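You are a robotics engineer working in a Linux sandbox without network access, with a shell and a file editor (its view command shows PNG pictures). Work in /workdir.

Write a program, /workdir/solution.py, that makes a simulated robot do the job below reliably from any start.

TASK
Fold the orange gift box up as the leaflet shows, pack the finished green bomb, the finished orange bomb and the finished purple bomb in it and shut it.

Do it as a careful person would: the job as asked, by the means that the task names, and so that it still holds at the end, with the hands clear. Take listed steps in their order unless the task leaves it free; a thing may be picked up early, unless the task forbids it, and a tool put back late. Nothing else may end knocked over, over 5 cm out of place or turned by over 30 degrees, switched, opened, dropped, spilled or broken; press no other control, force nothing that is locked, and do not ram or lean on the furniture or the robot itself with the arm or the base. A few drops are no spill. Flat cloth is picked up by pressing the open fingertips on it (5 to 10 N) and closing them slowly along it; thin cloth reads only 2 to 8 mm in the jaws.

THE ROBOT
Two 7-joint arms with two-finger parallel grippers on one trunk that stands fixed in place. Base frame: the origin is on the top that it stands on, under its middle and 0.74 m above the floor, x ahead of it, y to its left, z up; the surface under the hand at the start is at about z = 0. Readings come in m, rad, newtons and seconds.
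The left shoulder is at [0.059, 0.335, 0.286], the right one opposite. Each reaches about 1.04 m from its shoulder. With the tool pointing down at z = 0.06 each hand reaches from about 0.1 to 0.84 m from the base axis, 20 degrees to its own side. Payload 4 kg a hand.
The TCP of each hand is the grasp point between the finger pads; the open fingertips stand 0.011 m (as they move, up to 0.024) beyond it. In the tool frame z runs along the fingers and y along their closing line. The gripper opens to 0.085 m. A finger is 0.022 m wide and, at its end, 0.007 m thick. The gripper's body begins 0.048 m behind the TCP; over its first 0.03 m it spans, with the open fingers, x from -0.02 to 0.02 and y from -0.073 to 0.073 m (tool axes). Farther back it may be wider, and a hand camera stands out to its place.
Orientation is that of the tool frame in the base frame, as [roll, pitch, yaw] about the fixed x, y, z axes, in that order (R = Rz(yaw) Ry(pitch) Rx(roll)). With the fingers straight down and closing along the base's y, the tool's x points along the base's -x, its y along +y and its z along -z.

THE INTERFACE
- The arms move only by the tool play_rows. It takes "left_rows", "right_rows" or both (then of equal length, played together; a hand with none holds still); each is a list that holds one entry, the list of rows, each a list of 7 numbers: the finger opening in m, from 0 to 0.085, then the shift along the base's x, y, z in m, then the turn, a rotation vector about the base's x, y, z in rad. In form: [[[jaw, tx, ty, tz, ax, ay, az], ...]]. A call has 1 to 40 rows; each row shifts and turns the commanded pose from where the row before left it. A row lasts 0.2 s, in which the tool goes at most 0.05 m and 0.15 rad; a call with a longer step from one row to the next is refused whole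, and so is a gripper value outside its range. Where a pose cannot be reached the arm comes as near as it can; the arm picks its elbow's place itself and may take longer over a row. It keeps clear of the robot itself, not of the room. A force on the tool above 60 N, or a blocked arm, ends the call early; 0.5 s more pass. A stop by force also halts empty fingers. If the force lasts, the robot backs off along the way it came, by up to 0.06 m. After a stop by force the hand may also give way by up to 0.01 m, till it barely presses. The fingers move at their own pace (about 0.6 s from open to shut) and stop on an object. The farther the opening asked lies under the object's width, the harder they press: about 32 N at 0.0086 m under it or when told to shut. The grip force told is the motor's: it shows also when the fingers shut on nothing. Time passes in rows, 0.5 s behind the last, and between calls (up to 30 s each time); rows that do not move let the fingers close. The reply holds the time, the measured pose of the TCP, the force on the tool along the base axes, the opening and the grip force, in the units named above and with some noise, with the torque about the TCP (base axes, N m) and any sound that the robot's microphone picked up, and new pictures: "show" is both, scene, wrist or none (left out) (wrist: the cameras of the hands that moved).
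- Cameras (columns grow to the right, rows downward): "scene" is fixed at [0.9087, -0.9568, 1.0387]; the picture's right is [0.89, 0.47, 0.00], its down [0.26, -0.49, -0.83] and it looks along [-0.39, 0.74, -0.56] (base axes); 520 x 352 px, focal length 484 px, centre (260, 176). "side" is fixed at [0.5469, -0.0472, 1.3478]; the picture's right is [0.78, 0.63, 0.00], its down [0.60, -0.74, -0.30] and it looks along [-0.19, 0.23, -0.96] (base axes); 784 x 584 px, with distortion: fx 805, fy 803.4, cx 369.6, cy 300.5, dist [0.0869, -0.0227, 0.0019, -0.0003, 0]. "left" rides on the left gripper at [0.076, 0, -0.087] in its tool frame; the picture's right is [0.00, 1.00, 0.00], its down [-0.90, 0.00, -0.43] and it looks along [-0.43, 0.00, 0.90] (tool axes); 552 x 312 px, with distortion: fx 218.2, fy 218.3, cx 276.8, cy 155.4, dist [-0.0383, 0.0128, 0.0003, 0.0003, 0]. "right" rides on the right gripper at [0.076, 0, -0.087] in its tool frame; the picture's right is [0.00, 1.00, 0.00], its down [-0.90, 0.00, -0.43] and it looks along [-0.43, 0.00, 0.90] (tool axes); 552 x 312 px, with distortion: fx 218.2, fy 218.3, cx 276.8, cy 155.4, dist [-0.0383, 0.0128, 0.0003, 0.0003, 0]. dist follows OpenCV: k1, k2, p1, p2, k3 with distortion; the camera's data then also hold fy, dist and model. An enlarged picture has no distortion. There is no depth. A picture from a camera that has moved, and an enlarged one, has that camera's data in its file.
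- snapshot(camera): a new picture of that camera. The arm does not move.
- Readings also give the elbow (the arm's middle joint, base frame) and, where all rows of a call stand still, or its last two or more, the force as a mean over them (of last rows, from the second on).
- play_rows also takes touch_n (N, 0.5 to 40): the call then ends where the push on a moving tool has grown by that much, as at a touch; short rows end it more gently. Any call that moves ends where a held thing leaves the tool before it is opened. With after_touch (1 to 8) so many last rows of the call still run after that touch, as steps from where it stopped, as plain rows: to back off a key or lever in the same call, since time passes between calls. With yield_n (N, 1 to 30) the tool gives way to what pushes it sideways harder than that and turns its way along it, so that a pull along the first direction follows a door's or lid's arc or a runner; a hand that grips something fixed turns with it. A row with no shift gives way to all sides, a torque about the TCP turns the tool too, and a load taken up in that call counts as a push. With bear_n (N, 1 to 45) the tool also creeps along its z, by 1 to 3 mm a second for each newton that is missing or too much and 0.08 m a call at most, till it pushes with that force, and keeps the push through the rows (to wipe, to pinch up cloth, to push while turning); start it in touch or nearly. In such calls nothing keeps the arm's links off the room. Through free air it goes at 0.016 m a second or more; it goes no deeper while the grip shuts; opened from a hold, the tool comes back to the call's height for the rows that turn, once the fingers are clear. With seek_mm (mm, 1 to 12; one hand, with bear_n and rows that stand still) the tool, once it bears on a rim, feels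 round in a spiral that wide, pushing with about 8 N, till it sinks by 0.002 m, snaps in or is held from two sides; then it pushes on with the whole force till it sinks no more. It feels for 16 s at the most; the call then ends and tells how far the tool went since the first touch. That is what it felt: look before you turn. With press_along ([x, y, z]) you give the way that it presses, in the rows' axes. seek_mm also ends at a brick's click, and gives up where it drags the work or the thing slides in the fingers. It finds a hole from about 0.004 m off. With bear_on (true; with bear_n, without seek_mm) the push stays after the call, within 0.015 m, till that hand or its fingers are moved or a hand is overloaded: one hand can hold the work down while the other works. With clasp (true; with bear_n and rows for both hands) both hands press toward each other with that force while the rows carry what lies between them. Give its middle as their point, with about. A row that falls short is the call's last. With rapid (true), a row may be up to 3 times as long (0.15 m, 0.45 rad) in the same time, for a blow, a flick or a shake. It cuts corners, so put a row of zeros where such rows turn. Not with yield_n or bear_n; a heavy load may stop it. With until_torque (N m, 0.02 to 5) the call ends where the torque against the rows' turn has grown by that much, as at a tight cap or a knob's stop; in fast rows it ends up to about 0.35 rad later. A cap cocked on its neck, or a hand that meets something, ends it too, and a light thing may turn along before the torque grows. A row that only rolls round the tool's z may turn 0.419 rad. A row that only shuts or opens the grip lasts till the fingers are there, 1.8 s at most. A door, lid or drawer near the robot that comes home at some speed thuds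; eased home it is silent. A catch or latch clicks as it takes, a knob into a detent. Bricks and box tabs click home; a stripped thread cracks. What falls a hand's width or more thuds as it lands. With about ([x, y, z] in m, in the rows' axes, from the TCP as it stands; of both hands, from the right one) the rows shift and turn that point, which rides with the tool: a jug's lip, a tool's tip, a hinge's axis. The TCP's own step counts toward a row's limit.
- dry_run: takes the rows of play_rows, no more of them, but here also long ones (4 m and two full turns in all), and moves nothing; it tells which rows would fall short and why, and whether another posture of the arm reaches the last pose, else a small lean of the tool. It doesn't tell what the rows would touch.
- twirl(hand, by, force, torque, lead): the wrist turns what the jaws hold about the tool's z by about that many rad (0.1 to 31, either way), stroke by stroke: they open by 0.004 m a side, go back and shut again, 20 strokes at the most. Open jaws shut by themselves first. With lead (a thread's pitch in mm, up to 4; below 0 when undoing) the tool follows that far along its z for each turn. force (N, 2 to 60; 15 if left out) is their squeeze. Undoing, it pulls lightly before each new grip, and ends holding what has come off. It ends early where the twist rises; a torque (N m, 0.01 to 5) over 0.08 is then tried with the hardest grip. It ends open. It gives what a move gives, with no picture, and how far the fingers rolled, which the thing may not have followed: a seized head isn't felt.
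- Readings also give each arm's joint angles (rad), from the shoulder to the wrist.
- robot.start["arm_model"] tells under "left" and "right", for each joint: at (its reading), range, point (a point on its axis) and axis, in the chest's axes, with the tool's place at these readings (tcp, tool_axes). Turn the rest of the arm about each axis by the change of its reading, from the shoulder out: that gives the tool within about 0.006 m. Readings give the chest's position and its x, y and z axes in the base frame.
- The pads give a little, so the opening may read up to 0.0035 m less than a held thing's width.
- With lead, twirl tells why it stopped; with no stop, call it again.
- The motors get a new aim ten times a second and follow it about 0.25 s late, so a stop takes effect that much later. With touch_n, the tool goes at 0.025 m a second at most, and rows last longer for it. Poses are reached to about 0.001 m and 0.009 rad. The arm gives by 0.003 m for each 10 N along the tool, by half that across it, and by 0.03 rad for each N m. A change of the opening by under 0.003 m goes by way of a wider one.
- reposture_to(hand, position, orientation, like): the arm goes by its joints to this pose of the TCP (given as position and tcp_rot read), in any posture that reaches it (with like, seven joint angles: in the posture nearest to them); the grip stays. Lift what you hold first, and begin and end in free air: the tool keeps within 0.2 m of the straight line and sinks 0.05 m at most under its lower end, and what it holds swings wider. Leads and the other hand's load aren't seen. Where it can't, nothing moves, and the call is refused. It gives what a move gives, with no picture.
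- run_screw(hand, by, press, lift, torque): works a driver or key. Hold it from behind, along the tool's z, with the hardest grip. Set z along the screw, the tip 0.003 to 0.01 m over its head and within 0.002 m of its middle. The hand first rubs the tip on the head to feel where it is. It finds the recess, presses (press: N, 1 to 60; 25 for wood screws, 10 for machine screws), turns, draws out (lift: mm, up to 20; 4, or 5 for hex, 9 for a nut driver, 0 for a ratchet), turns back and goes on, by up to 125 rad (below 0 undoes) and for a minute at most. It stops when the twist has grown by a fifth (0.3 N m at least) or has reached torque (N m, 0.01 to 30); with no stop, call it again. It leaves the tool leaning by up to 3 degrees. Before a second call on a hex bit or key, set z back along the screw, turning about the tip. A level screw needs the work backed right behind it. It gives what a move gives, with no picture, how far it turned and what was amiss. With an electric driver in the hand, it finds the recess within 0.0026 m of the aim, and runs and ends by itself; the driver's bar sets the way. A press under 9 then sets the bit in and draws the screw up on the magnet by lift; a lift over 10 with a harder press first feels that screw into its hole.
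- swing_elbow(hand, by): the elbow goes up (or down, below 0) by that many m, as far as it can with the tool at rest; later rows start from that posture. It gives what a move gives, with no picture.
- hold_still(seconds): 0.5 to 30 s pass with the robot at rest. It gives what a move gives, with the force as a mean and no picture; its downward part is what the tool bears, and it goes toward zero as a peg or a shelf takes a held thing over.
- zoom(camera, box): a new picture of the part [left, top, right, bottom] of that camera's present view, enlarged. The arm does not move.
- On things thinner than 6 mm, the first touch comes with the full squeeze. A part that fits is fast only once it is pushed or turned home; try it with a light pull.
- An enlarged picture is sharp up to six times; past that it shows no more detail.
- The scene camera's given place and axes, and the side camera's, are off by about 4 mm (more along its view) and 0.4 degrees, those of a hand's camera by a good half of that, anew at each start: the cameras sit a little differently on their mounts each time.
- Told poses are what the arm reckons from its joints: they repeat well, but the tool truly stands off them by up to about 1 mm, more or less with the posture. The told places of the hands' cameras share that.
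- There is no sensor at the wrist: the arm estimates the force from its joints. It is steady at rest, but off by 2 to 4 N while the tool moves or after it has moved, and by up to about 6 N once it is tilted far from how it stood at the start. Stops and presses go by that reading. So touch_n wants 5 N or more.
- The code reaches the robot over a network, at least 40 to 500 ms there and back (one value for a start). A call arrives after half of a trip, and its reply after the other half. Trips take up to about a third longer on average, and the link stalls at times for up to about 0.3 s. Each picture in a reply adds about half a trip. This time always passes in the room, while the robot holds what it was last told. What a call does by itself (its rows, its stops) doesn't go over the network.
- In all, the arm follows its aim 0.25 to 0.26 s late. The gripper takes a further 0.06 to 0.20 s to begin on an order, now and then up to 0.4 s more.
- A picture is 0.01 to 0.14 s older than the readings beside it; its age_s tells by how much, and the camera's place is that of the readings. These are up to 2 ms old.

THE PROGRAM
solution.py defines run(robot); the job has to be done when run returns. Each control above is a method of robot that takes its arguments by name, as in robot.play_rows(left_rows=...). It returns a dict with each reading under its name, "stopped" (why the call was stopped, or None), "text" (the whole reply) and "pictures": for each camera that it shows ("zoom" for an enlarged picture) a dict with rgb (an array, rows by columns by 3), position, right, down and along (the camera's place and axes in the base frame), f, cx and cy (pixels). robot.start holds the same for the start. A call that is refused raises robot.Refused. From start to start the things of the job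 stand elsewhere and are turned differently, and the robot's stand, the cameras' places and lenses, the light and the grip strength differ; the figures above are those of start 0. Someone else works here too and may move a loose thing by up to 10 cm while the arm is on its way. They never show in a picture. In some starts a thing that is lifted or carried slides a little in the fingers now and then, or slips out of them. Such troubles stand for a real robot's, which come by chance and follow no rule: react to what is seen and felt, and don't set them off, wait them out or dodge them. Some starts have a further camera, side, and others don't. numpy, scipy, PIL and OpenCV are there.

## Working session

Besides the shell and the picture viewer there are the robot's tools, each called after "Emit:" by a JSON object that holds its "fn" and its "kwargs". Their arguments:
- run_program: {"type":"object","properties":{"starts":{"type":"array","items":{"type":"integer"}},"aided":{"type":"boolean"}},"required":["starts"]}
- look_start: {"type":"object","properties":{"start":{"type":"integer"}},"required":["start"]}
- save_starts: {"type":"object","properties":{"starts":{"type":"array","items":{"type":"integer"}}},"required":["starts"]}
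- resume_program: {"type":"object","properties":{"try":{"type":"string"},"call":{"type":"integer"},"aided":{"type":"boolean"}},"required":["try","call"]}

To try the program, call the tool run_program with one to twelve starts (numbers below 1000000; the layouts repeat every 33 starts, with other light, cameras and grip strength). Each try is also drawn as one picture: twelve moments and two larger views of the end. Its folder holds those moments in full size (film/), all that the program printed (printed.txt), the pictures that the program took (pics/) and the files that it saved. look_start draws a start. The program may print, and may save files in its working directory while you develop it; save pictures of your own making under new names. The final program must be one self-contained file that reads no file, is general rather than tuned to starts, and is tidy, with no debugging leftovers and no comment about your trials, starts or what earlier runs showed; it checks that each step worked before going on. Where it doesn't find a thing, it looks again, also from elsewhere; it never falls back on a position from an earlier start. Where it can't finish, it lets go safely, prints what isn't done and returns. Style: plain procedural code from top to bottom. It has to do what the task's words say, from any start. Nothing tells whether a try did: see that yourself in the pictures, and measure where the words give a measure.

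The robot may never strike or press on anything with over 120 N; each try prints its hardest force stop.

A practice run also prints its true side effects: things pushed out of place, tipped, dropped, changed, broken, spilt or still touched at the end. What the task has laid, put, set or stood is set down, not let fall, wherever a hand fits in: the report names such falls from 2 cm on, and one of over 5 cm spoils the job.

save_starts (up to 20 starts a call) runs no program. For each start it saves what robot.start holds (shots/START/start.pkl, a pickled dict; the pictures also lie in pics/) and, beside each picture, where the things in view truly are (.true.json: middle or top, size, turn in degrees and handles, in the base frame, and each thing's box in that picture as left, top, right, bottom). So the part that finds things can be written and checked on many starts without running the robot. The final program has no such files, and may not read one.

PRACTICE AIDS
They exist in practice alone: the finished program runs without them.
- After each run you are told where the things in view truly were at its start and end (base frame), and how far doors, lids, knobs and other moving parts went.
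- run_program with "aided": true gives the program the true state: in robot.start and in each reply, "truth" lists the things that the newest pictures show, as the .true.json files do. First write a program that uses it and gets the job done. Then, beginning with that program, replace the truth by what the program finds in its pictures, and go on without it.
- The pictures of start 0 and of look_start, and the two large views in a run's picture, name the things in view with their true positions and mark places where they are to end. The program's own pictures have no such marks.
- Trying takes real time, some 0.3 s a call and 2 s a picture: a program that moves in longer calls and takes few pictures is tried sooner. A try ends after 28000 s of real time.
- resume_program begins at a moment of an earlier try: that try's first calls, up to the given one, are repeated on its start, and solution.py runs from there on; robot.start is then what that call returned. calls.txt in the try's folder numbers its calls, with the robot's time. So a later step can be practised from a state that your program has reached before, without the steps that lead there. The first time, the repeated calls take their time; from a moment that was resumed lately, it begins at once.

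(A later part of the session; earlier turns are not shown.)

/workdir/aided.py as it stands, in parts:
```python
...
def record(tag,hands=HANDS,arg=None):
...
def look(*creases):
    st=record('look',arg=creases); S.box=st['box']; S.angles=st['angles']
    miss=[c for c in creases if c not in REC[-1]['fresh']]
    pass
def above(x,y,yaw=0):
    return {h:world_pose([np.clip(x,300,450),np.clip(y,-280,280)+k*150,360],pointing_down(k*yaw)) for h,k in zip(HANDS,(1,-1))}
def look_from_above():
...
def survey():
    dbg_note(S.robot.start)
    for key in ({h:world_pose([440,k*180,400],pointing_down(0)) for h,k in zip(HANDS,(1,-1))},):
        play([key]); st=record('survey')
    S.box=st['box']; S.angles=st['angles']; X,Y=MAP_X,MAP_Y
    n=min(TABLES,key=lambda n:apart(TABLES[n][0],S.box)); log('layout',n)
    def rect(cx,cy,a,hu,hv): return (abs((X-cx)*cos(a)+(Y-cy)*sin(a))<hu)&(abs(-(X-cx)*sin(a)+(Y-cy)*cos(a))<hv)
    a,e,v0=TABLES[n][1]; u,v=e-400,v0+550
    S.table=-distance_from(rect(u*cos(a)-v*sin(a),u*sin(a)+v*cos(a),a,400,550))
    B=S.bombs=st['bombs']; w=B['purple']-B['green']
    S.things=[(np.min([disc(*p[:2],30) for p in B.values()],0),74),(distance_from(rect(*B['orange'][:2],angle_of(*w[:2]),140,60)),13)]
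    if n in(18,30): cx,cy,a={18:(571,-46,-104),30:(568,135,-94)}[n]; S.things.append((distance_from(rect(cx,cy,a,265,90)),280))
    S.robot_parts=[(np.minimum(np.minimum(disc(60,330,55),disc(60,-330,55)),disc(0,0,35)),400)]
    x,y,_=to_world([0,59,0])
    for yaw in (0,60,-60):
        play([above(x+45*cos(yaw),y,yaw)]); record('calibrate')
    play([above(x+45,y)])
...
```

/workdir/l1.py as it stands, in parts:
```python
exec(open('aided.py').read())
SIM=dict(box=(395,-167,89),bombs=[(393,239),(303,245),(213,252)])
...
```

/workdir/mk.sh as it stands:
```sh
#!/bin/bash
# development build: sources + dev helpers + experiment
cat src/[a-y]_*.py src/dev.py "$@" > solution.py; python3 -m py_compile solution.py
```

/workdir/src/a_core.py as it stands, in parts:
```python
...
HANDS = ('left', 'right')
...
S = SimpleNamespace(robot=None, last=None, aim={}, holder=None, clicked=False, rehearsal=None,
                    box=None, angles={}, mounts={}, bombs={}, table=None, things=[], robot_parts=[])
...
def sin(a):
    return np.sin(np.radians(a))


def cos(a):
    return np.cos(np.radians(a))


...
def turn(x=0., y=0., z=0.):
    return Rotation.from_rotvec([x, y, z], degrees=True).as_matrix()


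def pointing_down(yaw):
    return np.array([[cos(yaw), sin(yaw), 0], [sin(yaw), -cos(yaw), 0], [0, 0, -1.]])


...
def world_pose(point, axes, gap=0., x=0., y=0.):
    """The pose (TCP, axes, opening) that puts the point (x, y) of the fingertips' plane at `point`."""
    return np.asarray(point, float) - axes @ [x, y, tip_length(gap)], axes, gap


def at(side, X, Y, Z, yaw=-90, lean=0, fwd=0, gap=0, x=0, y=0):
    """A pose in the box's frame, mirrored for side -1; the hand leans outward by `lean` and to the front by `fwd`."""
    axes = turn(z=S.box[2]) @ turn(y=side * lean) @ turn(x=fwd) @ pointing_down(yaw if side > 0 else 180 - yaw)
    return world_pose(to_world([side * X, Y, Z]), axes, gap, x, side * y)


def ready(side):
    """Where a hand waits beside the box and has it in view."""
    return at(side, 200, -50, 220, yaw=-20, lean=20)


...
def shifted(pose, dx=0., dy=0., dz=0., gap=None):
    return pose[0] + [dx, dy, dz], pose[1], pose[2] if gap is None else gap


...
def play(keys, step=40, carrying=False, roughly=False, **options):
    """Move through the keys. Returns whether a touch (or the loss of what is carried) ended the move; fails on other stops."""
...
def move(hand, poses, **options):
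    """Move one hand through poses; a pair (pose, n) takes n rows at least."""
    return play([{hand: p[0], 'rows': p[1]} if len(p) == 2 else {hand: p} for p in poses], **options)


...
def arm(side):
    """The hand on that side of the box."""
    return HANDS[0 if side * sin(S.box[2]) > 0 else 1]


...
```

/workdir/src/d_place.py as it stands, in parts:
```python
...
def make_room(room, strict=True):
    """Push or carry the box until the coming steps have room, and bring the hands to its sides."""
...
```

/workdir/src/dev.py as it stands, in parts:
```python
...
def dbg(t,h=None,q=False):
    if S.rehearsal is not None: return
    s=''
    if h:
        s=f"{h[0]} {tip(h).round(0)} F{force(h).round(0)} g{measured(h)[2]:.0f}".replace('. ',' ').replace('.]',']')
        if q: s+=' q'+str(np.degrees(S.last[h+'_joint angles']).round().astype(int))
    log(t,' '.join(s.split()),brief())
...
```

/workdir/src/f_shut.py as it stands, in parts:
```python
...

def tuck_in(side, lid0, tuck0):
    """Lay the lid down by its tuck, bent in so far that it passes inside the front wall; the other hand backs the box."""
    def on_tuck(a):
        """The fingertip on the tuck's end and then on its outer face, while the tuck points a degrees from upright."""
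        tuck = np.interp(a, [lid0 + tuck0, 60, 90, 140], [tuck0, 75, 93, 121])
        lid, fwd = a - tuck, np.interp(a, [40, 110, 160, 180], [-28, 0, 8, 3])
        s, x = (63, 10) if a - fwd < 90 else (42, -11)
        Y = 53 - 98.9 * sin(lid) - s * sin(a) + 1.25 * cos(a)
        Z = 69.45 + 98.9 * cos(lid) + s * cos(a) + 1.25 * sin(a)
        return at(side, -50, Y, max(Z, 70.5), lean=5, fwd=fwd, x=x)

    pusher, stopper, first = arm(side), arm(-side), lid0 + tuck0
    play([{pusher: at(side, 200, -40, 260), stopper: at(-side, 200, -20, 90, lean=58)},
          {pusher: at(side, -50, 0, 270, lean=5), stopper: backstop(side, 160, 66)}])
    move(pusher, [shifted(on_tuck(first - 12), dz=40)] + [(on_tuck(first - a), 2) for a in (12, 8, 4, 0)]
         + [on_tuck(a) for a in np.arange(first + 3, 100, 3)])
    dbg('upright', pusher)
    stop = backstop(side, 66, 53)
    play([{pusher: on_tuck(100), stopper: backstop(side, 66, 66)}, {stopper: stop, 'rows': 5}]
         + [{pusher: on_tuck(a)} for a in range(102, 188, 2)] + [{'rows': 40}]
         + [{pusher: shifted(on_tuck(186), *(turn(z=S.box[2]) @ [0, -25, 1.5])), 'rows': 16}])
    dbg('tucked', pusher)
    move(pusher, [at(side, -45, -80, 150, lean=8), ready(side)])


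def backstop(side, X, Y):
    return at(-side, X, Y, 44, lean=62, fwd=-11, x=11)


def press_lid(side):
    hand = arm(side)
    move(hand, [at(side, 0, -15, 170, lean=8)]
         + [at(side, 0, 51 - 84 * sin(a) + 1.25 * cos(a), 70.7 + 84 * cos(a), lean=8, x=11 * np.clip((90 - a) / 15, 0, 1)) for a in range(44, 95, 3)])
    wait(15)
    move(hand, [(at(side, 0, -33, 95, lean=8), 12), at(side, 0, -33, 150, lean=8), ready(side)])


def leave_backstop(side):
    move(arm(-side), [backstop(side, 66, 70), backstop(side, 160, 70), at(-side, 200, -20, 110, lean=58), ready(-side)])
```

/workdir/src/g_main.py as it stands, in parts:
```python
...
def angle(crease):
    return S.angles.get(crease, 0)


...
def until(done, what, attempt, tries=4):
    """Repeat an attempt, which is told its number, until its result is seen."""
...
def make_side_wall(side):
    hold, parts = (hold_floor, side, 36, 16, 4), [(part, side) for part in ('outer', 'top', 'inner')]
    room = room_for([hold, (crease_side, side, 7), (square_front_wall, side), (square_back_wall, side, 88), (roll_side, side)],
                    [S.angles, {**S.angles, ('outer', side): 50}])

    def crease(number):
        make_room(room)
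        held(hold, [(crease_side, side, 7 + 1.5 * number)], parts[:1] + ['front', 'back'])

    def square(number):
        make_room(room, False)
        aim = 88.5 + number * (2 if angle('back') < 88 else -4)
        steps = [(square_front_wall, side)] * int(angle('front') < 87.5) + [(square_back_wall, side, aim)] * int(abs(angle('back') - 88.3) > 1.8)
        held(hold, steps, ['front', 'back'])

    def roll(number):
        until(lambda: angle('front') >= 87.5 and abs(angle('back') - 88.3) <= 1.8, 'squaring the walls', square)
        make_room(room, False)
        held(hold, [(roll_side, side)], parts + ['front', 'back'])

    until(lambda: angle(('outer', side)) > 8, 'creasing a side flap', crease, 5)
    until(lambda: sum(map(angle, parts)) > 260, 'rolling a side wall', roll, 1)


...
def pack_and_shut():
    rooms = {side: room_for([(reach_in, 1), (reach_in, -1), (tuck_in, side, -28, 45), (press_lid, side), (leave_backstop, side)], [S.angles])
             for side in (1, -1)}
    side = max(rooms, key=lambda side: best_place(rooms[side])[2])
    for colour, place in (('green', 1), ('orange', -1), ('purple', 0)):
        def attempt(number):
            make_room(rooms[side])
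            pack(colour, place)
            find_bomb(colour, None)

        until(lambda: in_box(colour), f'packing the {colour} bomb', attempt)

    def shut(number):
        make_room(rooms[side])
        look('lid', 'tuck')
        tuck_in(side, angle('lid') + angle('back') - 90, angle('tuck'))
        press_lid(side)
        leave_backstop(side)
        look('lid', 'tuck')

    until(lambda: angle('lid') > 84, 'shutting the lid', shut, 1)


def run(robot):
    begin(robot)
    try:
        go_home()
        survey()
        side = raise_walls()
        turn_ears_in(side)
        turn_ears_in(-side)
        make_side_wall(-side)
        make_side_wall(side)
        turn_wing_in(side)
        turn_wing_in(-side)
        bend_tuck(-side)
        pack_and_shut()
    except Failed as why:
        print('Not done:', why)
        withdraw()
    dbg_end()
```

View /workdir/v/a.png

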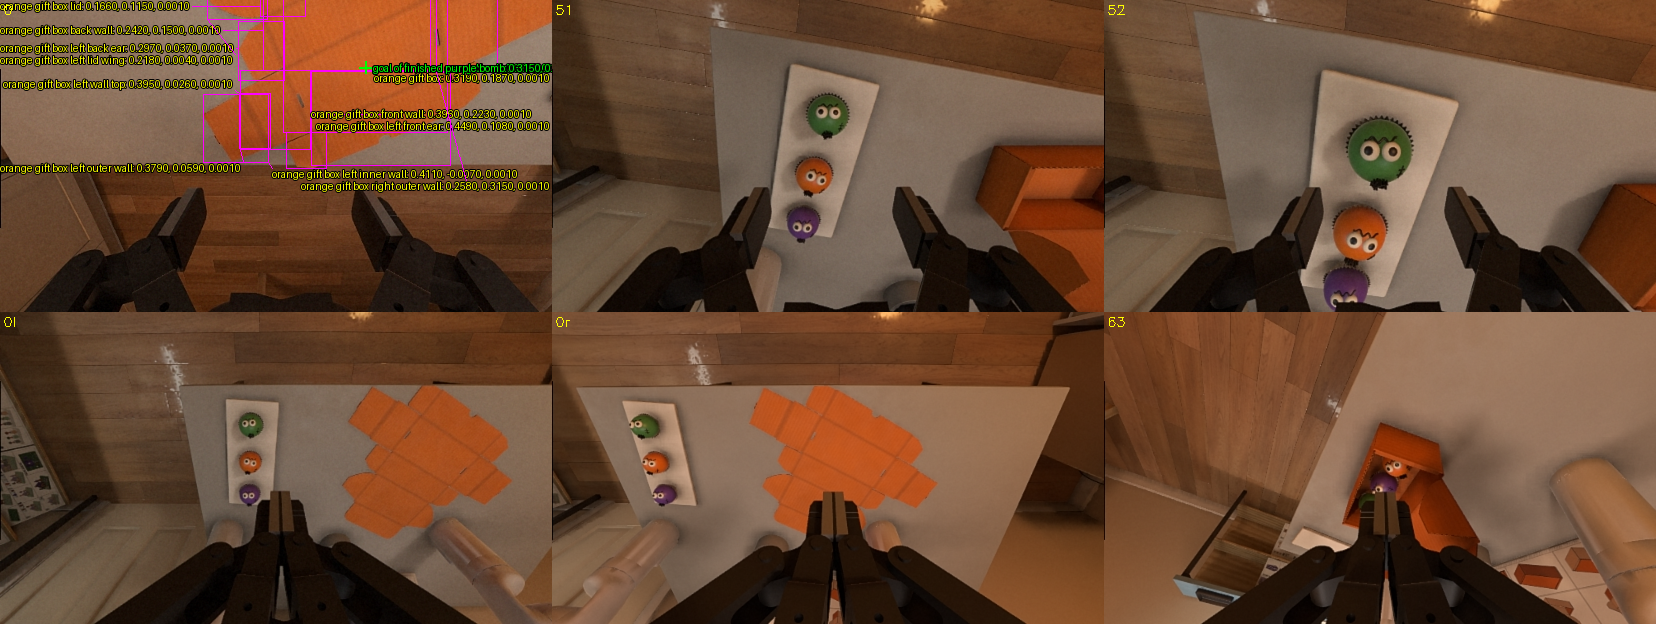

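```bash
cd /workdir; python3 - <<'EOF'
p='src/a_core.py'; s=open(p).read()
s=s.replace("return at(side, 200, -50, 220, yaw=-20, lean=20)","return at(side, 200, -50, 230, yaw=-20, lean=20, gap=85)")
s=s.replace("""    return Rotation.from_rotvec([x, y, z], degrees=True).as_matrix()
""","""    return cv2.Rodrigues(np.radians([x, y, z]))[0]
""")
open(p,'w').write(s)
p='src/f_shut.py'; s=open(p).read()
a=s.index('def tuck_in'); b=s.index('def press_lid')
s=s[:a]+'''def tuck_in(side, lid0, tuck0):
    """Lay the lid down by its tuck, bent in so far that it passes inside the front wall; the other hand backs the box."""
    def usual(a):
        return np.interp(max(a, first), [20, 60, 90, 140], [45, 75, 93, 121])

    def on_tuck(a):
        """The fingertip on the tuck's end and then on its outer face, while the tuck points a degrees from upright."""
        tuck = usual(a) + (tuck0 - usual(first)) * np.interp(a, [first, first + 22], [1, 0])
        lid, fwd = a - tuck, np.interp(a, [40, 110, 160, 180], [-28, 0, 8, 3])
        s, x = (63, 10) if a - fwd < 90 else (42, -11)
        Y = 53 - 98.9 * sin(lid) - s * sin(a) + 1.25 * cos(a)
        Z = 69.45 + 98.9 * cos(lid) + s * cos(a) + 1.25 * sin(a)
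        return at(side, -50, Y, max(Z, 70.5), lean=5, fwd=fwd, x=x)

    def backstop(X, Y):
        return at(-side, X, Y, 44, lean=62, fwd=-11, x=11)

    pusher, stopper, first = arm(side), arm(-side), lid0 + tuck0
    beside = at(-side, 200, -20, 100, lean=58)
    play([{pusher: at(side, 200, -40, 260), stopper: beside}, {pusher: at(side, -50, -10, 270, lean=5), stopper: backstop(160, 68)}])
    move(pusher, [shifted(on_tuck(first - 12), dz=40)] + [(on_tuck(first - a), 2) for a in (12, 8, 4, 0)]
         + [on_tuck(a) for a in np.arange(first + 3, 101, 3)])
    dbg('upright', pusher)
    play([{stopper: backstop(66, 68)}, {stopper: backstop(66, 53), 'rows': 5}]
         + [{pusher: on_tuck(a)} for a in np.arange(186, max(first, 100), -2)[::-1]] + [{'rows': 40}])
    dbg('low', pusher)
    move(pusher, [(shifted(on_tuck(186), *(turn(z=S.box[2]) @ [0, -25, 1.5])), 16), at(side, -45, -80, 150, lean=8), at(side, 100, -80, 200, lean=8)])
    play([{stopper: backstop(66, 70)}, {stopper: backstop(160, 70)}, {stopper: beside}, {pusher: ready(side), stopper: ready(-side)}])


'''+s[b:s.index('def leave_backstop')].rstrip()+'\n'
s=s.replace("move(hand, [at(side, 0, -15, 170, lean=8)]","move(hand, [at(side, 100, -40, 220, lean=8), at(side, 0, -15, 170, lean=8)]")
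s=s.replace("at(side, 0, -33, 150, lean=8), ready(side)","at(side, 0, -33, 150, lean=8), ready(side)")
open(p,'w').write(s)
p='src/g_main.py'; s=open(p).read()
s=s.replace("(press_lid, side), (leave_backstop, side)]","(press_lid, side)]")
a=s.index("    def shut(number)"); b=s.index("def run(")
s=s[:a]+'''    def tuck(number):
        make_room(rooms[side])
        tuck_in(side, angle('lid') + angle('back') - 90, angle('tuck'))
        look('lid', 'tuck')

    def shut(number):
        until(lambda: angle('lid') > 50 and angle('lid') + angle('tuck') > 158, 'tucking the flap in', tuck)
        make_room(rooms[side], False)
        press_lid(side)
        look('lid', 'tuck')

    until(lambda: angle('lid') > 86 and angle('tuck') > 75, 'shutting the lid', shut, 3)


'''+s[b:]
s=s.replace("until(lambda: sum(map(angle, parts)) > 260, 'rolling a side wall', roll, 1)","until(lambda: sum(map(angle, parts)) > 260 and S.clicked, 'rolling a side wall', roll, 1)")
open(p,'w').write(s)
p='aided.py'; s=open(p).read()
s=s.replace("pointing_down(k*yaw))","pointing_down(k*yaw),85)").replace("world_pose([440,k*180,400],pointing_down(0))","world_pose([440,k*180,410],pointing_down(0),85)").replace("+k*150,360]","+k*150,370]")
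s=s.replace("st=record('look',arg=creases)","st=record('look',[h for h in HANDS if not S.holder or h!=S.holder[0]],creases)")
open(p,'w').write(s)
EOF
./mk.sh aided.py
```

```text
(no output)
```

Emit:
{"fn": "run_program", "kwargs": {"starts": [47,58,51,63,59,55,46,54], "aided": true}}

```text
start 47: the program ran to its end; ended at 161 s after 62 calls; force stops 0; side effects: none; picture: runs/057_start47/film.png
truly, at the start (base frame, m): orange gift box middle [0.204, -0.101, 0.001], turned 58.0 degrees; finished green bomb middle [0.392, 0.2, 0.038], turned -130.0 degrees; orange gift box inside top [0.201, -0.099, 0.003], turned 58.0 degrees; finished orange bomb middle [0.451, 0.131, 0.038], turned -152.0 degrees; finished purple bomb middle [0.509, 0.063, 0.038], turned -135.0 degrees; orange gift box front wall middle [0.276, -0.146, 0.001], turned to 0.0 degrees (shut 90.0, open 0.0); orange gift box right front ear middle [0.343, -0.039, 0.001], turned to -0.0 degrees (shut 90.0, open 0.0); orange gift box left front ear middle [0.207, -0.253, 0.001], turned to -0.0 degrees (shut 90.0, open 0.0); orange gift box right outer wall middle [0.28, 0.019, 0.001], turned to -0.0 degrees (shut 90.0, open 0.0); gift board middle [0.451, 0.131, 0.006], turned -140.0 degrees; orange gift box right wall top middle [0.3, 0.05, 0.001], turned to -0.0 degrees (shut 90.0, open 0.0); orange gift box left outer wall middle [0.128, -0.22, 0.001], turned to -0.0 degrees (shut 90.0, open 0.0); orange gift box right inner wall middle [0.32, 0.081, 0.001], turned to -0.0 degrees (shut 90.0, open 0.0); orange gift box left wall top middle [0.109, -0.251, 0.001], turned to -0.0 degrees (shut 90.0, open 0.0); orange gift box back wall middle [0.132, -0.055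, 0.001], turned to -0.0 degrees (shut 90.0, open 0.0); orange gift box right back ear middle [0.201, 0.051, 0.001], turned to 0.0 degrees (shut 90.0, open 0.0)
truly, at the end (base frame, m): orange gift box middle [0.153, -0.045, 0.001], turned 81.0 degrees; finished green bomb middle [0.392, 0.2, 0.038], turned -130.0 degrees; orange gift box inside top [0.149, -0.044, 0.003], turned 81.0 degrees; finished orange bomb middle [0.451, 0.131, 0.038], turned -152.0 degrees; finished purple bomb middle [0.509, 0.063, 0.038], turned -135.0 degrees; gift board middle [0.451, 0.131, 0.006], turned -140.0 degrees; orange gift box left front ear middle [0.216, -0.183, 0.001], turned to 0.0 degrees (shut 90.0, open 0.0); orange gift box right inner wall middle [0.186, 0.167, 0.001], turned to -0.0 degrees (shut 90.0, open 0.0); orange gift box left inner wall middle [0.12, -0.257, 0.001], turned to -0.0 degrees (shut 90.0, open 0.0); orange gift box left wall top middle [0.125, -0.221, 0.001], turned to 0.0 degrees (shut 90.0, open 0.0); orange gift box right wall top middle [0.18, 0.132, 0.001], turned to -0.0 degrees (shut 90.0, open 0.0); orange gift box left outer wall middle [0.131, -0.185, 0.001], turned to 0.0 degrees (shut 90.0, open 0.0); orange gift box right front ear middle [0.255, 0.068, 0.001], turned to 0.0 degrees (shut 90.0, open 0.0); orange gift box front wall middle [0.237, -0.058, 0.001], turned to 0.1 degrees (shut 90.0, open 0.0); orange gift box right outer wall middle [0.174, 0.095, 0.001], turned to 0.0 degrees (shut 90.0, open 0.0)
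truly, parts that move: orange gift box front wall turns from 90 (shut) to 0 (open) degrees: 0 at the start, 0 to 0.1 on the way, 0.1 at the end; orange gift box right front ear turns from 90 (shut) to 0 (open) degrees: -0 at the start, -0 to -0 on the way, 0 at the end; orange gift box left front ear turns from 90 (shut) to 0 (open) degrees: -0 at the start, -0 to -0 on the way, 0 at the end; orange gift box right outer wall turns from 90 (shut) to 0 (open) degrees: -0 at the start, -0 to -0 on the way, 0 at the end; orange gift box right wall top turns from 90 (shut) to 0 (open) degrees: -0 at the start, -0.1 to -0 on the way, -0 at the end; orange gift box left outer wall turns from 90 (shut) to 0 (open) degrees: -0 at the start, -0 to -0 on the way, 0 at the end; orange gift box right inner wall turns from 90 (shut) to 0 (open) degrees: -0 at the start, -0 to 0.1 on the way, -0 at the end; orange gift box left wall top turns from 90 (shut) to 0 (open) degrees: -0 at the start, -0 to -0 on the way, 0 at the end
creasing the front wall: a pose is out of reach; trying again
creasing the front wall: a pose is out of reach; trying again
creasing the front wall: a pose is out of reach; trying again
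creasing the front wall: a pose is out of reach; trying again
creasing the front wall: a pose is out of reach; trying again
Not done: creasing the front wall

start 58: the program ran to its end; ended at 164 s after 62 calls; force stops 0; side effects: none; picture: runs/057_start58/film.png
truly, at the start (base frame, m): orange gift box middle [0.168, -0.054, 0.001], turned 68.0 degrees; finished green bomb middle [0.414, 0.087, 0.038], turned 23.0 degrees; orange gift box inside top [0.164, -0.053, 0.003], turned 68.0 degrees; finished orange bomb middle [0.395, 0.175, 0.038], turned 1.0 degrees; finished purple bomb middle [0.375, 0.263, 0.038], turned 18.0 degrees; gift board middle [0.395, 0.175, 0.006], turned 13.0 degrees; orange gift box right front ear middle [0.293, 0.031, 0.001], turned to -0.0 degrees (shut 90.0, open 0.0); orange gift box front wall middle [0.247, -0.086, 0.001], turned to 0.0 degrees (shut 90.0, open 0.0); orange gift box right outer wall middle [0.221, 0.077, 0.001], turned to -0.0 degrees (shut 90.0, open 0.0); orange gift box right wall top middle [0.235, 0.111, 0.001], turned to -0.0 degrees (shut 90.0, open 0.0); orange gift box right inner wall middle [0.249, 0.145, 0.001], turned to -0.0 degrees (shut 90.0, open 0.0); orange gift box left front ear middle [0.198, -0.203, 0.001], turned to -0.0 degrees (shut 90.0, open 0.0); orange gift box right back ear middle [0.138, 0.095, 0.001], turned to 0.0 degrees (shut 90.0, open 0.0)
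truly, at the end (base frame, m): orange gift box middle [0.102, -0.023, 0.001], turned 97.0 degrees; finished green bomb middle [0.414, 0.087, 0.038], turned 23.0 degrees; orange gift box inside top [0.098, -0.024, 0.003], turned 97.0 degrees; finished orange bomb middle [0.395, 0.175, 0.038], turned 1.0 degrees; finished purple bomb middle [0.375, 0.263, 0.038], turned 18.0 degrees; gift board middle [0.395, 0.175, 0.006], turned 13.0 degrees; orange gift box left front ear middle [0.2, -0.139, 0.001], turned to 0.0 degrees (shut 90.0, open 0.0); orange gift box left inner wall middle [0.127, -0.236, 0.001], turned to -0.0 degrees (shut 90.0, open 0.0); orange gift box left wall top middle [0.123, -0.2, 0.001], turned to 0.0 degrees (shut 90.0, open 0.0); orange gift box right front ear middle [0.17, 0.113, 0.001], turned to 0.0 degrees (shut 90.0, open 0.0); orange gift box left outer wall middle [0.118, -0.164, 0.001], turned to 0.0 degrees (shut 90.0, open 0.0)
truly, parts that move: orange gift box right front ear turns from 90 (shut) to 0 (open) degrees: -0 at the start, -0 to -0 on the way, 0 at the end; orange gift box front wall turns from 90 (shut) to 0 (open) degrees: 0 at the start, 0 to 0 on the way, 0 at the end; orange gift box right outer wall turns from 90 (shut) to 0 (open) degrees: -0 at the start, -0 to -0 on the way, 0 at the end; orange gift box right wall top turns from 90 (shut) to 0 (open) degrees: -0 at the start, -0.1 to -0 on the way, -0.1 at the end; orange gift box right inner wall turns from 90 (shut) to 0 (open) degrees: -0 at the start, -0 to 0.1 on the way, 0.1 at the end; orange gift box left front ear turns from 90 (shut) to 0 (open) degrees: -0 at the start, -0 to -0 on the way, 0 at the end; orange gift box right back ear turns from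 90 (shut) to 0 (open) degrees: 0 at the start, 0 to 0 on the way, 0 at the end; orange gift box left wall top turns from 90 (shut) to 0 (open) degrees: -0 at the start, -0 to -0 on the way, 0 at the end
creasing the front wall: a pose is out of reach; trying again
creasing the front wall: a pose is out of reach; trying again
creasing the front wall: a pose is out of reach; trying again
creasing the front wall: a pose is out of reach; trying again
creasing the front wall: a pose is out of reach; trying again
Not done: creasing the front wall

start 51: the program ran to its end; ended at 500 s after 184 calls; force stops 0; side effects: none; picture: runs/057_start51/film.png
truly, at the start (base frame, m): orange gift box middle [0.138, 0.099, 0.001], turned -89.0 degrees; finished green bomb middle [0.263, -0.218, 0.038], turned 176.0 degrees; orange gift box inside top [0.142, 0.099, 0.003], turned -89.0 degrees; finished orange bomb middle [0.241, -0.305, 0.038], turned 154.0 degrees; finished purple bomb middle [0.219, -0.392, 0.038], turned 171.0 degrees; box leaflet middle [0.571, -0.046, 0.133], turned -104.0 degrees; orange gift box tuck flap middle [0.389, 0.102, 0.001], turned to -0.0 degrees (shut 90.0, open 0.0); orange gift box right lid wing middle [0.309, -0.021, 0.001], turned to 0.0 degrees (shut 90.0, open 0.0); orange gift box lid middle [0.308, 0.101, 0.001], turned to -0.0 degrees (shut 90.0, open 0.0); gift board middle [0.241, -0.305, 0.006], turned 166.0 degrees; orange gift box right back ear middle [0.224, -0.026, 0.001], turned to 0.0 degrees (shut 90.0, open 0.0)
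truly, at the end (base frame, m): orange gift box middle [0.233, 0.071, 0.014], turned 37.0 degrees; finished green bomb middle [0.263, -0.218, 0.038], turned 176.0 degrees; orange gift box inside top [0.231, 0.074, 0.014], turned 37.0 degrees; finished orange bomb middle [0.241, -0.305, 0.038], turned 154.0 degrees; finished purple bomb middle [0.219, -0.392, 0.038], turned 171.0 degrees; orange gift box right inner wall middle [0.405, 0.2, 0.014], turned to 1.1 degrees (shut 90.0, open 0.0); orange gift box right wall top middle [0.376, 0.178, 0.014], turned to -1.3 degrees (shut 90.0, open 0.0); gift board middle [0.241, -0.305, 0.006], turned 166.0 degrees; orange gift box right back ear middle [0.285, 0.213, 0.002], turned to 0.3 degrees (shut 90.0, open 0.0); orange gift box right outer wall middle [0.346, 0.156, 0.014], turned to 0.2 degrees (shut 90.0, open 0.0); orange gift box right lid wing middle [0.23, 0.278, 0.002], turned to 0.2 degrees (shut 90.0, open 0.0); orange gift box right front ear middle [0.381, 0.086, 0.045], turned to 0.0 degrees (shut 90.0, open 0.0); box leaflet middle [0.571, -0.046, 0.133], turned -104.0 degrees; orange gift box back wall middle [0.183, 0.138, 0.002], turned to 15.6 degrees (shut 90.0, open 0.0); orange gift box lid middle [0.132, 0.205, 0.002], turned to -1.8 degrees (shut 90.0, open 0.0); orange gift box left front ear middle [0.178, -0.067, 0.045], turned to 0.1 degrees (shut 90.0, open 0.0)
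truly, parts that move: orange gift box tuck flap turns from 90 (shut) to 0 (open) degrees: -0 at the start, -0.3 to 0.1 on the way, 0.1 at the end; orange gift box right lid wing turns from 90 (shut) to 0 (open) degrees: 0 at the start, 0 to 0.2 on the way, 0.2 at the end; orange gift box lid turns from 90 (shut) to 0 (open) degrees: -0 at the start, -1.9 to 0.1 on the way, -1.8 at the end; orange gift box right back ear turns from 90 (shut) to 0 (open) degrees: 0 at the start, 0 to 0.3 on the way, 0.3 at the end; orange gift box left lid wing turns from 90 (shut) to 0 (open) degrees: 0 at the start, 0 to 0.4 on the way, 0.3 at the end; orange gift box left back ear turns from 90 (shut) to 0 (open) degrees: 0 at the start, 0 to 0.2 on the way, 0.2 at the end; orange gift box left inner wall turns from 90 (shut) to 0 (open) degrees: -0 at the start, -0.4 to -0 on the way, -0.3 at the end; orange gift box left wall top turns from 90 (shut) to 0 (open) degrees: -0 at the start, -0.7 to 0.2 on the way, -0.2 at the end
creasing the front wall: a pose is out of reach; trying again
standing the back wall up: a pose is out of reach; trying again
standing the back wall up: a pose is out of reach; trying again
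standing the back wall up: a pose is out of reach; trying again
standing the back wall up: a pose is out of reach; trying again
Not done: standing the back wall up

start 63: the program crashed; ended at 282 s after 83 calls; force stops 0; side effects: none; picture: runs/057_start63/film.png
truly, at the start (base frame, m): orange gift box middle [0.141, 0.08, 0.001], turned -81.0 degrees; finished green bomb middle [0.27, -0.258, 0.038], turned 177.0 degrees; orange gift box inside top [0.144, 0.08, 0.003], turned -81.0 degrees; finished orange bomb middle [0.249, -0.345, 0.038], turned 155.0 degrees; finished purple bomb middle [0.229, -0.433, 0.038], turned 172.0 degrees; box leaflet middle [0.568, 0.135, 0.133], turned -94.0 degrees; gift board middle [0.249, -0.345, 0.006], turned 167.0 degrees; orange gift box right lid wing middle [0.327, -0.015, 0.001], turned to 0.0 degrees (shut 90.0, open 0.0); orange gift box tuck flap middle [0.388, 0.119, 0.001], turned to -0.0 degrees (shut 90.0, open 0.0); orange gift box lid middle [0.308, 0.106, 0.001], turned to -0.0 degrees (shut 90.0, open 0.0); orange gift box right back ear middle [0.243, -0.032, 0.001], turned to 0.0 degrees (shut 90.0, open 0.0)
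truly, at the end (base frame, m): orange gift box middle [0.168, 0.068, 0.001], turned -14.0 degrees; finished green bomb middle [0.27, -0.258, 0.038], turned 177.0 degrees; orange gift box inside top [0.169, 0.072, 0.003], turned -14.0 degrees; finished orange bomb middle [0.249, -0.345, 0.038], turned 155.0 degrees; finished purple bomb middle [0.229, -0.433, 0.038], turned 172.0 degrees; orange gift box left wall top middle [-0.005, 0.111, 0.001], turned to -0.0 degrees (shut 90.0, open 0.0); orange gift box left inner wall middle [-0.04, 0.12, 0.001], turned to 0.0 degrees (shut 90.0, open 0.0); orange gift box right inner wall middle [0.377, 0.016, 0.001], turned to 0.2 degrees (shut 90.0, open 0.0); orange gift box right wall top middle [0.342, 0.025, 0.001], turned to -0.2 degrees (shut 90.0, open 0.0); orange gift box left outer wall middle [0.031, 0.102, 0.001], turned to 0.0 degrees (shut 90.0, open 0.0); orange gift box left front ear middle [0.025, 0.017, 0.001], turned to 0.0 degrees (shut 90.0, open 0.0); orange gift box right outer wall middle [0.306, 0.034, 0.001], turned to 0.0 degrees (shut 90.0, open 0.0); orange gift box right front ear middle [0.271, -0.044, 0.001], turned to 0.0 degrees (shut 90.0, open 0.0); orange gift box left back ear middle [0.066, 0.18, 0.001], turned to 0.0 degrees (shut 90.0, open 0.0); orange gift box right back ear middle [0.312, 0.119, 0.001], turned to 0.0 degrees (shut 90.0, open 0.0); box leaflet middle [0.568, 0.135, 0.133], turned -94.0 degrees
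truly, parts that move: orange gift box right lid wing turns from 90 (shut) to 0 (open) degrees: 0 at the start, 0 to 0.1 on the way, 0.1 at the end; orange gift box tuck flap turns from 90 (shut) to 0 (open) degrees: -0 at the start, -0.3 to 0.1 on the way, 0 at the end; orange gift box lid turns from 90 (shut) to 0 (open) degrees: -0 at the start, -0.1 to 0.1 on the way, -0 at the end; orange gift box right back ear turns from 90 (shut) to 0 (open) degrees: 0 at the start, -0.1 to 0.1 on the way, 0 at the end; orange gift box right inner wall turns from 90 (shut) to 0 (open) degrees: -0 at the start, -0 to 0.2 on the way, 0.2 at the end; orange gift box right wall top turns from 90 (shut) to 0 (open) degrees: -0 at the start, -0.2 to -0 on the way, -0.2 at the end; orange gift box left lid wing turns from 90 (shut) to 0 (open) degrees: 0 at the start, -0.1 to 0 on the way, 0 at the end; orange gift box left back ear turns from 90 (shut) to 0 (open) degrees: 0 at the start, 0 to 0 on the way, 0 at the end
creasing the front wall: a pose is out of reach; trying again
creasing the front wall: a pose is out of reach; trying again
creasing the front wall: a pose is out of reach; trying again
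Traceback (most recent call last):
  File "solution.py", line 938, in until
    attempt(number)
    ~~~~~~~^^^^^^^^
  File "solution.py", line 957, in front_crease
    make_room(rooms[side])
    ~~~~~~~~~^^^^^^^^^^^^^
  File "solution.py", line 776, in make_room
    play([{arm(side): ready(side) for side in (1, -1)}])
    ~~~~^^^^^^^^^^^^^^^^^^^^^^^^^^^^^^^^^^^^^^^^^^^^^^^^
  File "solution.py", line 172, in play
    raise Failed(why)
<run_path>.Failed: a pose is out of reach

During handling of the above exception, another exception occurred:

Traceback (most recent call last):
  File "solution.py", line 1066, in run
    side = raise_walls()
  File "solution.py", line 972, in raise_walls
    until(lambda: angle('front') > 9, 'creasing the front wall', front_crease, 5)
    ~~~~~^^^^^^^^^^^^^^^^^^^^^^^^^^^^^^^^^^^^^^^^^^^^^^^^^^^^^^^^^^^^^^^^^^^^^^^^
  File "solution.py", line 942, in until
    withdraw()
    ~~~~~~~~^^
  File "solution.py", line 929, in withdraw
    go_home()
    ~~~~~~~^^
  File "solution.py", line 231, in go_home
    S.last = S.robot.reposture_to(hand=hand, position=[0.38, SHOULDER[hand][1] / 1000, 0.32], orientation=[np.pi, 0., 0.],
             ~~~~~~~~~~~~~~~~~~~~^^^^^^^^^^^^^^^^^^^^^^^^^^^^^^^^^^^^^^^^^^^^^^^^^^^^^^^^^^^^^^^^^^^^^^^^^^^^^^^^^^^^^^^^^
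Refused: it found no way there; nothing moved

start 59: the program ran to its end; ended at 871 s after 306 calls; force stops 0; side effects: none; picture: runs/057_start59/film.png
truly, at the start (base frame, m): orange gift box middle [0.182, -0.082, 0.001], turned -151.0 degrees; finished green bomb middle [0.195, 0.433, 0.038], turned -164.0 degrees; orange gift box inside top [0.184, -0.085, 0.003], turned -151.0 degrees; finished orange bomb middle [0.204, 0.344, 0.038], turned 174.0 degrees; finished purple bomb middle [0.213, 0.254, 0.038], turned -169.0 degrees; orange gift box left inner wall middle [0.37, 0.024, 0.001], turned to -0.0 degrees (shut 90.0, open 0.0); orange gift box left wall top middle [0.338, 0.006, 0.001], turned to -0.0 degrees (shut 90.0, open 0.0); orange gift box left outer wall middle [0.306, -0.012, 0.001], turned to -0.0 degrees (shut 90.0, open 0.0); orange gift box left back ear middle [0.334, -0.093, 0.001], turned to 0.0 degrees (shut 90.0, open 0.0); orange gift box left front ear middle [0.252, 0.054, 0.001], turned to -0.0 degrees (shut 90.0, open 0.0); orange gift box left lid wing middle [0.372, -0.169, 0.001], turned to 0.0 degrees (shut 90.0, open 0.0); orange gift box back wall middle [0.224, -0.156, 0.001], turned to -0.0 degrees (shut 90.0, open 0.0); orange gift box front wall middle [0.141, -0.008, 0.001], turned to 0.0 degrees (shut 90.0, open 0.0); gift board middle [0.204, 0.344, 0.006], turned -174.0 degrees; orange gift box lid middle [0.266, -0.23, 0.001], turned to -0.0 degrees (shut 90.0, open 0.0)
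truly, at the end (base frame, m): orange gift box middle [0.347, -0.19, 0.001], turned 89.0 degrees; finished green bomb middle [0.195, 0.433, 0.038], turned -164.0 degrees; orange gift box inside top [0.343, -0.19, 0.003], turned 89.0 degrees; finished orange bomb middle [0.204, 0.344, 0.038], turned 174.0 degrees; finished purple bomb middle [0.213, 0.254, 0.038], turned -169.0 degrees; orange gift box tuck flap middle [0.291, -0.189, 0.2], turned to 0.1 degrees (shut 90.0, open 0.0); orange gift box left lid wing middle [0.291, -0.312, 0.119], turned to 0.1 degrees (shut 90.0, open 0.0); orange gift box left wall top middle [0.345, -0.295, 0.07], turned to 83.5 degrees (shut 90.0, open 0.0); orange gift box lid middle [0.293, -0.189, 0.12], turned to -0.4 degrees (shut 90.0, open 0.0); orange gift box left inner wall middle [0.345, -0.292, 0.037], turned to 95.9 degrees (shut 90.0, open 0.0); orange gift box left outer wall middle [0.345, -0.298, 0.036], turned to 89.6 degrees (shut 90.0, open 0.0); orange gift box left front ear middle [0.374, -0.295, 0.034], turned to 89.5 degrees (shut 90.0, open 0.0); orange gift box left back ear middle [0.316, -0.294, 0.034], turned to 89.5 degrees (shut 90.0, open 0.0); orange gift box front wall middle [0.398, -0.191, 0.035], turned to 90.1 degrees (shut 90.0, open 0.0); orange gift box back wall middle [0.295, -0.189, 0.036], turned to 88.9 degrees (shut 90.0, open 0.0); orange gift box right lid wing middle [0.296, -0.067, 0.119], turned to 0.8 degrees (shut 90.0, open 0.0)
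truly, parts that move: orange gift box left inner wall turns from 90 (shut) to 0 (open) degrees: -0 at the start, -0 to 105.9 on the way, 95.9 at the end; orange gift box left wall top turns from 90 (shut) to 0 (open) degrees: -0 at the start, -2.1 to 100.6 on the way, 83.5 at the end; orange gift box left outer wall turns from 90 (shut) to 0 (open) degrees: -0 at the start, -0.1 to 90.4 on the way, 89.6 at the end; orange gift box left back ear turns from 90 (shut) to 0 (open) degrees: 0 at the start, -51.9 to 155.2 on the way, 89.5 at the end; orange gift box left front ear turns from 90 (shut) to 0 (open) degrees: -0 at the start, -28 to 163.3 on the way, 89.5 at the end; orange gift box left lid wing turns from 90 (shut) to 0 (open) degrees: 0 at the start, 0 to 0.5 on the way, 0.1 at the end; orange gift box back wall turns from 90 (shut) to 0 (open) degrees: -0 at the start, -0.1 to 155.9 on the way, 88.9 at the end; orange gift box front wall turns from 90 (shut) to 0 (open) degrees: 0 at the start, -0.3 to 150.4 on the way, 90.1 at the end
Not done: rolling a side wall

start 55: the program ran to its end; ended at 879 s after 266 calls; force stops 0; side effects: none; picture: runs/057_start55/film.png
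truly, at the start (base frame, m): orange gift box middle [0.247, -0.147, 0.001], turned 120.0 degrees; finished green bomb middle [0.221, 0.326, 0.038], turned -171.0 degrees; orange gift box inside top [0.244, -0.149, 0.003], turned 120.0 degrees; finished orange bomb middle [0.22, 0.236, 0.038], turned 167.0 degrees; finished purple bomb middle [0.219, 0.146, 0.038], turned -176.0 degrees; orange gift box front wall middle [0.32, -0.104, 0.001], turned to 0.0 degrees (shut 90.0, open 0.0); orange gift box left front ear middle [0.384, -0.214, 0.001], turned to -0.0 degrees (shut 90.0, open 0.0); orange gift box left outer wall middle [0.319, -0.269, 0.001], turned to -0.0 degrees (shut 90.0, open 0.0); orange gift box right front ear middle [0.255, 0.005, 0.001], turned to -0.0 degrees (shut 90.0, open 0.0); orange gift box left wall top middle [0.337, -0.301, 0.001], turned to -0.0 degrees (shut 90.0, open 0.0); orange gift box left inner wall middle [0.356, -0.332, 0.001], turned to -0.0 degrees (shut 90.0, open 0.0); gift board middle [0.22, 0.236, 0.006], turned 179.0 degrees; orange gift box right outer wall middle [0.175, -0.025, 0.001], turned to -0.0 degrees (shut 90.0, open 0.0); orange gift box left back ear middle [0.239, -0.299, 0.001], turned to 0.0 degrees (shut 90.0, open 0.0); orange gift box back wall middle [0.173, -0.19, 0.001], turned to -0.0 degrees (shut 90.0, open 0.0); orange gift box right wall top middle [0.157, 0.007, 0.001], turned to -0.0 degrees (shut 90.0, open 0.0)
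truly, at the end (base frame, m): orange gift box middle [0.301, -0.299, 0.001], turned 92.0 degrees; finished green bomb middle [0.221, 0.326, 0.038], turned -171.0 degrees; orange gift box inside top [0.297, -0.299, 0.003], turned 92.0 degrees; finished orange bomb middle [0.22, 0.236, 0.038], turned 167.0 degrees; finished purple bomb middle [0.219, 0.146, 0.038], turned -176.0 degrees; orange gift box tuck flap middle [0.244, -0.301, 0.2], turned to -3.4 degrees (shut 90.0, open 0.0); orange gift box lid middle [0.247, -0.301, 0.12], turned to 0.2 degrees (shut 90.0, open 0.0); orange gift box left lid wing middle [0.25, -0.423, 0.119], turned to -0.3 degrees (shut 90.0, open 0.0); orange gift box left wall top middle [0.304, -0.404, 0.07], turned to 84.4 degrees (shut 90.0, open 0.0); orange gift box right lid wing middle [0.244, -0.178, 0.119], turned to 0.8 degrees (shut 90.0, open 0.0); orange gift box front wall middle [0.353, -0.298, 0.035], turned to 89.9 degrees (shut 90.0, open 0.0); orange gift box right wall top middle [0.299, -0.195, 0.07], turned to 80.8 degrees (shut 90.0, open 0.0); orange gift box left front ear middle [0.333, -0.403, 0.034], turned to 89.5 degrees (shut 90.0, open 0.0); orange gift box left inner wall middle [0.304, -0.4, 0.037], turned to 95.0 degrees (shut 90.0, open 0.0); orange gift box left outer wall middle [0.304, -0.407, 0.036], turned to 89.6 degrees (shut 90.0, open 0.0); orange gift box left back ear middle [0.275, -0.404, 0.035], turned to 89.6 degrees (shut 90.0, open 0.0)
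truly, parts that move: orange gift box front wall turns from 90 (shut) to 0 (open) degrees: 0 at the start, 0 to 150.4 on the way, 89.9 at the end; orange gift box left front ear turns from 90 (shut) to 0 (open) degrees: -0 at the start, -27.6 to 159.4 on the way, 89.5 at the end; orange gift box left outer wall turns from 90 (shut) to 0 (open) degrees: -0 at the start, -0.1 to 90.4 on the way, 89.6 at the end; orange gift box right front ear turns from 90 (shut) to 0 (open) degrees: -0 at the start, -27.6 to 158.2 on the way, 89.5 at the end; orange gift box left wall top turns from 90 (shut) to 0 (open) degrees: -0 at the start, -2.1 to 100.5 on the way, 84.4 at the end; orange gift box left inner wall turns from 90 (shut) to 0 (open) degrees: -0 at the start, -0 to 97.1 on the way, 95 at the end; orange gift box right outer wall turns from 90 (shut) to 0 (open) degrees: -0 at the start, -0 to 90.3 on the way, 89.7 at the end; orange gift box left back ear turns from 90 (shut) to 0 (open) degrees: 0 at the start, -47.6 to 161.5 on the way, 89.6 at the end
Not done: rolling a side wall

start 46: the program ran to its end; ended at 1096 s after 400 calls; force stops 0; side effects: none; picture: runs/057_start46/film.png
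truly, at the start (base frame, m): orange gift box middle [0.309, -0.044, 0.001], turned 117.0 degrees; finished green bomb middle [0.306, 0.407, 0.038], turned -169.0 degrees; orange gift box inside top [0.305, -0.046, 0.003], turned 117.0 degrees; finished orange bomb middle [0.307, 0.317, 0.038], turned 169.0 degrees; finished purple bomb middle [0.308, 0.227, 0.038], turned -174.0 degrees; orange gift box front wall middle [0.385, -0.005, 0.001], turned to 0.0 degrees (shut 90.0, open 0.0); orange gift box right front ear middle [0.326, 0.107, 0.001], turned to -0.0 degrees (shut 90.0, open 0.0); gift board middle [0.307, 0.317, 0.006], turned -179.0 degrees; orange gift box left front ear middle [0.441, -0.118, 0.001], turned to -0.0 degrees (shut 90.0, open 0.0); orange gift box right outer wall middle [0.244, 0.082, 0.001], turned to -0.0 degrees (shut 90.0, open 0.0); orange gift box back wall middle [0.233, -0.083, 0.001], turned to -0.0 degrees (shut 90.0, open 0.0); orange gift box left outer wall middle [0.373, -0.17, 0.001], turned to -0.0 degrees (shut 90.0, open 0.0); orange gift box right wall top middle [0.227, 0.115, 0.001], turned to -0.0 degrees (shut 90.0, open 0.0); orange gift box right back ear middle [0.176, 0.031, 0.001], turned to 0.0 degrees (shut 90.0, open 0.0); orange gift box left wall top middle [0.39, -0.203, 0.001], turned to -0.0 degrees (shut 90.0, open 0.0); orange gift box left back ear middle [0.292, -0.195, 0.001], turned to 0.0 degrees (shut 90.0, open 0.0)
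truly, at the end (base frame, m): orange gift box middle [0.351, -0.137, 0.001], turned 101.0 degrees; finished green bomb middle [0.34, -0.078, 0.029], turned -156.0 degrees; orange gift box inside top [0.347, -0.137, 0.003], turned 101.0 degrees; finished orange bomb middle [0.361, -0.196, 0.029], turned 164.0 degrees; finished purple bomb middle [0.353, -0.133, 0.029], turned -173.0 degrees; orange gift box left wall top middle [0.371, -0.239, 0.07], turned to 84.4 degrees (shut 90.0, open 0.0); orange gift box right wall top middle [0.33, -0.034, 0.07], turned to 84.2 degrees (shut 90.0, open 0.0); orange gift box left front ear middle [0.4, -0.233, 0.035], turned to 89.4 degrees (shut 90.0, open 0.0); orange gift box left lid wing middle [0.368, -0.232, 0.042], turned to 91.2 degrees (shut 90.0, open 0.0); orange gift box right front ear middle [0.359, -0.029, 0.035], turned to 89.5 degrees (shut 90.0, open 0.0); orange gift box left outer wall middle [0.372, -0.242, 0.036], turned to 89.6 degrees (shut 90.0, open 0.0); orange gift box right lid wing middle [0.33, -0.041, 0.042], turned to 89.2 degrees (shut 90.0, open 0.0); orange gift box left inner wall middle [0.371, -0.236, 0.037], turned to 95.0 degrees (shut 90.0, open 0.0); orange gift box right outer wall middle [0.33, -0.031, 0.036], turned to 89.6 degrees (shut 90.0, open 0.0); orange gift box right inner wall middle [0.331, -0.037, 0.037], turned to 95.2 degrees (shut 90.0, open 0.0); orange gift box left back ear middle [0.344, -0.244, 0.033], turned to 89.5 degrees (shut 90.0, open 0.0)
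truly, parts that move: orange gift box front wall turns from 90 (shut) to 0 (open) degrees: 0 at the start, 0 to 150.6 on the way, 88.4 at the end; orange gift box right front ear turns from 90 (shut) to 0 (open) degrees: -0 at the start, -28.7 to 162.7 on the way, 89.5 at the end; orange gift box left front ear turns from 90 (shut) to 0 (open) degrees: -0 at the start, -28.7 to 158.8 on the way, 89.4 at the end; orange gift box right outer wall turns from 90 (shut) to 0 (open) degrees: -0 at the start, -0 to 90.4 on the way, 89.6 at the end; orange gift box back wall turns from 90 (shut) to 0 (open) degrees: -0 at the start, -0 to 153.9 on the way, 91.1 at the end; orange gift box left outer wall turns from 90 (shut) to 0 (open) degrees: -0 at the start, -0.1 to 90.3 on the way, 89.6 at the end; orange gift box right wall top turns from 90 (shut) to 0 (open) degrees: -0 at the start, -0.2 to 100.8 on the way, 84.2 at the end; orange gift box right back ear turns from 90 (shut) to 0 (open) degrees: 0 at the start, -44.6 to 153.9 on the way, 89.6 at the end

start 54: the program ran to its end; ended at 1300 s after 419 calls; force stops 0; side effects: none; picture: runs/057_start54/film.png
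truly, at the start (base frame, m): orange gift box middle [0.296, 0.146, 0.001], turned 101.0 degrees; finished green bomb middle [0.189, 0.597, 0.038], turned -117.0 degrees; orange gift box inside top [0.292, 0.145, 0.003], turned 101.0 degrees; finished orange bomb middle [0.261, 0.543, 0.038], turned -139.0 degrees; finished purple bomb middle [0.333, 0.489, 0.038], turned -122.0 degrees; orange gift box left front ear middle [0.402, 0.037, 0.001], turned to -0.0 degrees (shut 90.0, open 0.0); orange gift box left outer wall middle [0.323, 0.007, 0.001], turned to -0.0 degrees (shut 90.0, open 0.0); orange gift box left wall top middle [0.33, -0.03, 0.001], turned to -0.0 degrees (shut 90.0, open 0.0); orange gift box left inner wall middle [0.337, -0.065, 0.001], turned to -0.0 degrees (shut 90.0, open 0.0); orange gift box left back ear middle [0.238, 0.005, 0.001], turned to 0.0 degrees (shut 90.0, open 0.0); orange gift box front wall middle [0.379, 0.162, 0.001], turned to 0.0 degrees (shut 90.0, open 0.0); orange gift box back wall middle [0.212, 0.129, 0.001], turned to -0.0 degrees (shut 90.0, open 0.0); orange gift box left lid wing middle [0.153, -0.007, 0.001], turned to 0.0 degrees (shut 90.0, open 0.0); gift board middle [0.261, 0.543, 0.006], turned -127.0 degrees; orange gift box lid middle [0.129, 0.113, 0.001], turned to -0.0 degrees (shut 90.0, open 0.0); orange gift box right front ear middle [0.354, 0.286, 0.001], turned to -0.0 degrees (shut 90.0, open 0.0)
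truly, at the end (base frame, m): orange gift box middle [0.407, 0.068, 0.001], turned 78.0 degrees; finished green bomb middle [0.412, 0.13, 0.029], turned -115.0 degrees; orange gift box inside top [0.403, 0.069, 0.003], turned 78.0 degrees; finished orange bomb middle [0.391, 0.012, 0.029], turned -137.0 degrees; finished purple bomb middle [0.407, 0.07, 0.029], turned -126.0 degrees; orange gift box right wall top middle [0.429, 0.171, 0.07], turned to 84.4 degrees (shut 90.0, open 0.0); orange gift box left wall top middle [0.385, -0.034, 0.07], turned to 83.7 degrees (shut 90.0, open 0.0); orange gift box right front ear middle [0.462, 0.163, 0.037], turned to 89.5 degrees (shut 90.0, open 0.0); orange gift box left front ear middle [0.417, -0.041, 0.037], turned to 89.5 degrees (shut 90.0, open 0.0); orange gift box right outer wall middle [0.43, 0.173, 0.036], turned to 89.6 degrees (shut 90.0, open 0.0); orange gift box right lid wing middle [0.42, 0.166, 0.043], turned to 89.4 degrees (shut 90.0, open 0.0); orange gift box left outer wall middle [0.384, -0.036, 0.036], turned to 89.6 degrees (shut 90.0, open 0.0); orange gift box right inner wall middle [0.429, 0.167, 0.037], turned to 95.0 degrees (shut 90.0, open 0.0); orange gift box left lid wing middle [0.379, -0.024, 0.043], turned to 92.5 degrees (shut 90.0, open 0.0); orange gift box left inner wall middle [0.386, -0.03, 0.037], turned to 95.7 degrees (shut 90.0, open 0.0); orange gift box right back ear middle [0.398, 0.177, 0.036], turned to 89.4 degrees (shut 90.0, open 0.0)
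truly, parts that move: orange gift box left front ear turns from 90 (shut) to 0 (open) degrees: -0 at the start, -27.6 to 157.9 on the way, 89.5 at the end; orange gift box left outer wall turns from 90 (shut) to 0 (open) degrees: -0 at the start, -0 to 90.4 on the way, 89.6 at the end; orange gift box left wall top turns from 90 (shut) to 0 (open) degrees: -0 at the start, -0 to 100.6 on the way, 83.7 at the end; orange gift box left inner wall turns from 90 (shut) to 0 (open) degrees: -0 at the start, -0 to 108.2 on the way, 95.7 at the end; orange gift box left back ear turns from 90 (shut) to 0 (open) degrees: 0 at the start, -37.7 to 160.3 on the way, 89.4 at the end; orange gift box front wall turns from 90 (shut) to 0 (open) degrees: 0 at the start, 0 to 150.2 on the way, 82.4 at the end; orange gift box back wall turns from 90 (shut) to 0 (open) degrees: -0 at the start, -0 to 152.2 on the way, 85.2 at the end; orange gift box left lid wing turns from 90 (shut) to 0 (open) degrees: 0 at the start, 0 to 171.7 on the way, 92.5 at the end
shutting the lid: tucking the flap in; trying again
```

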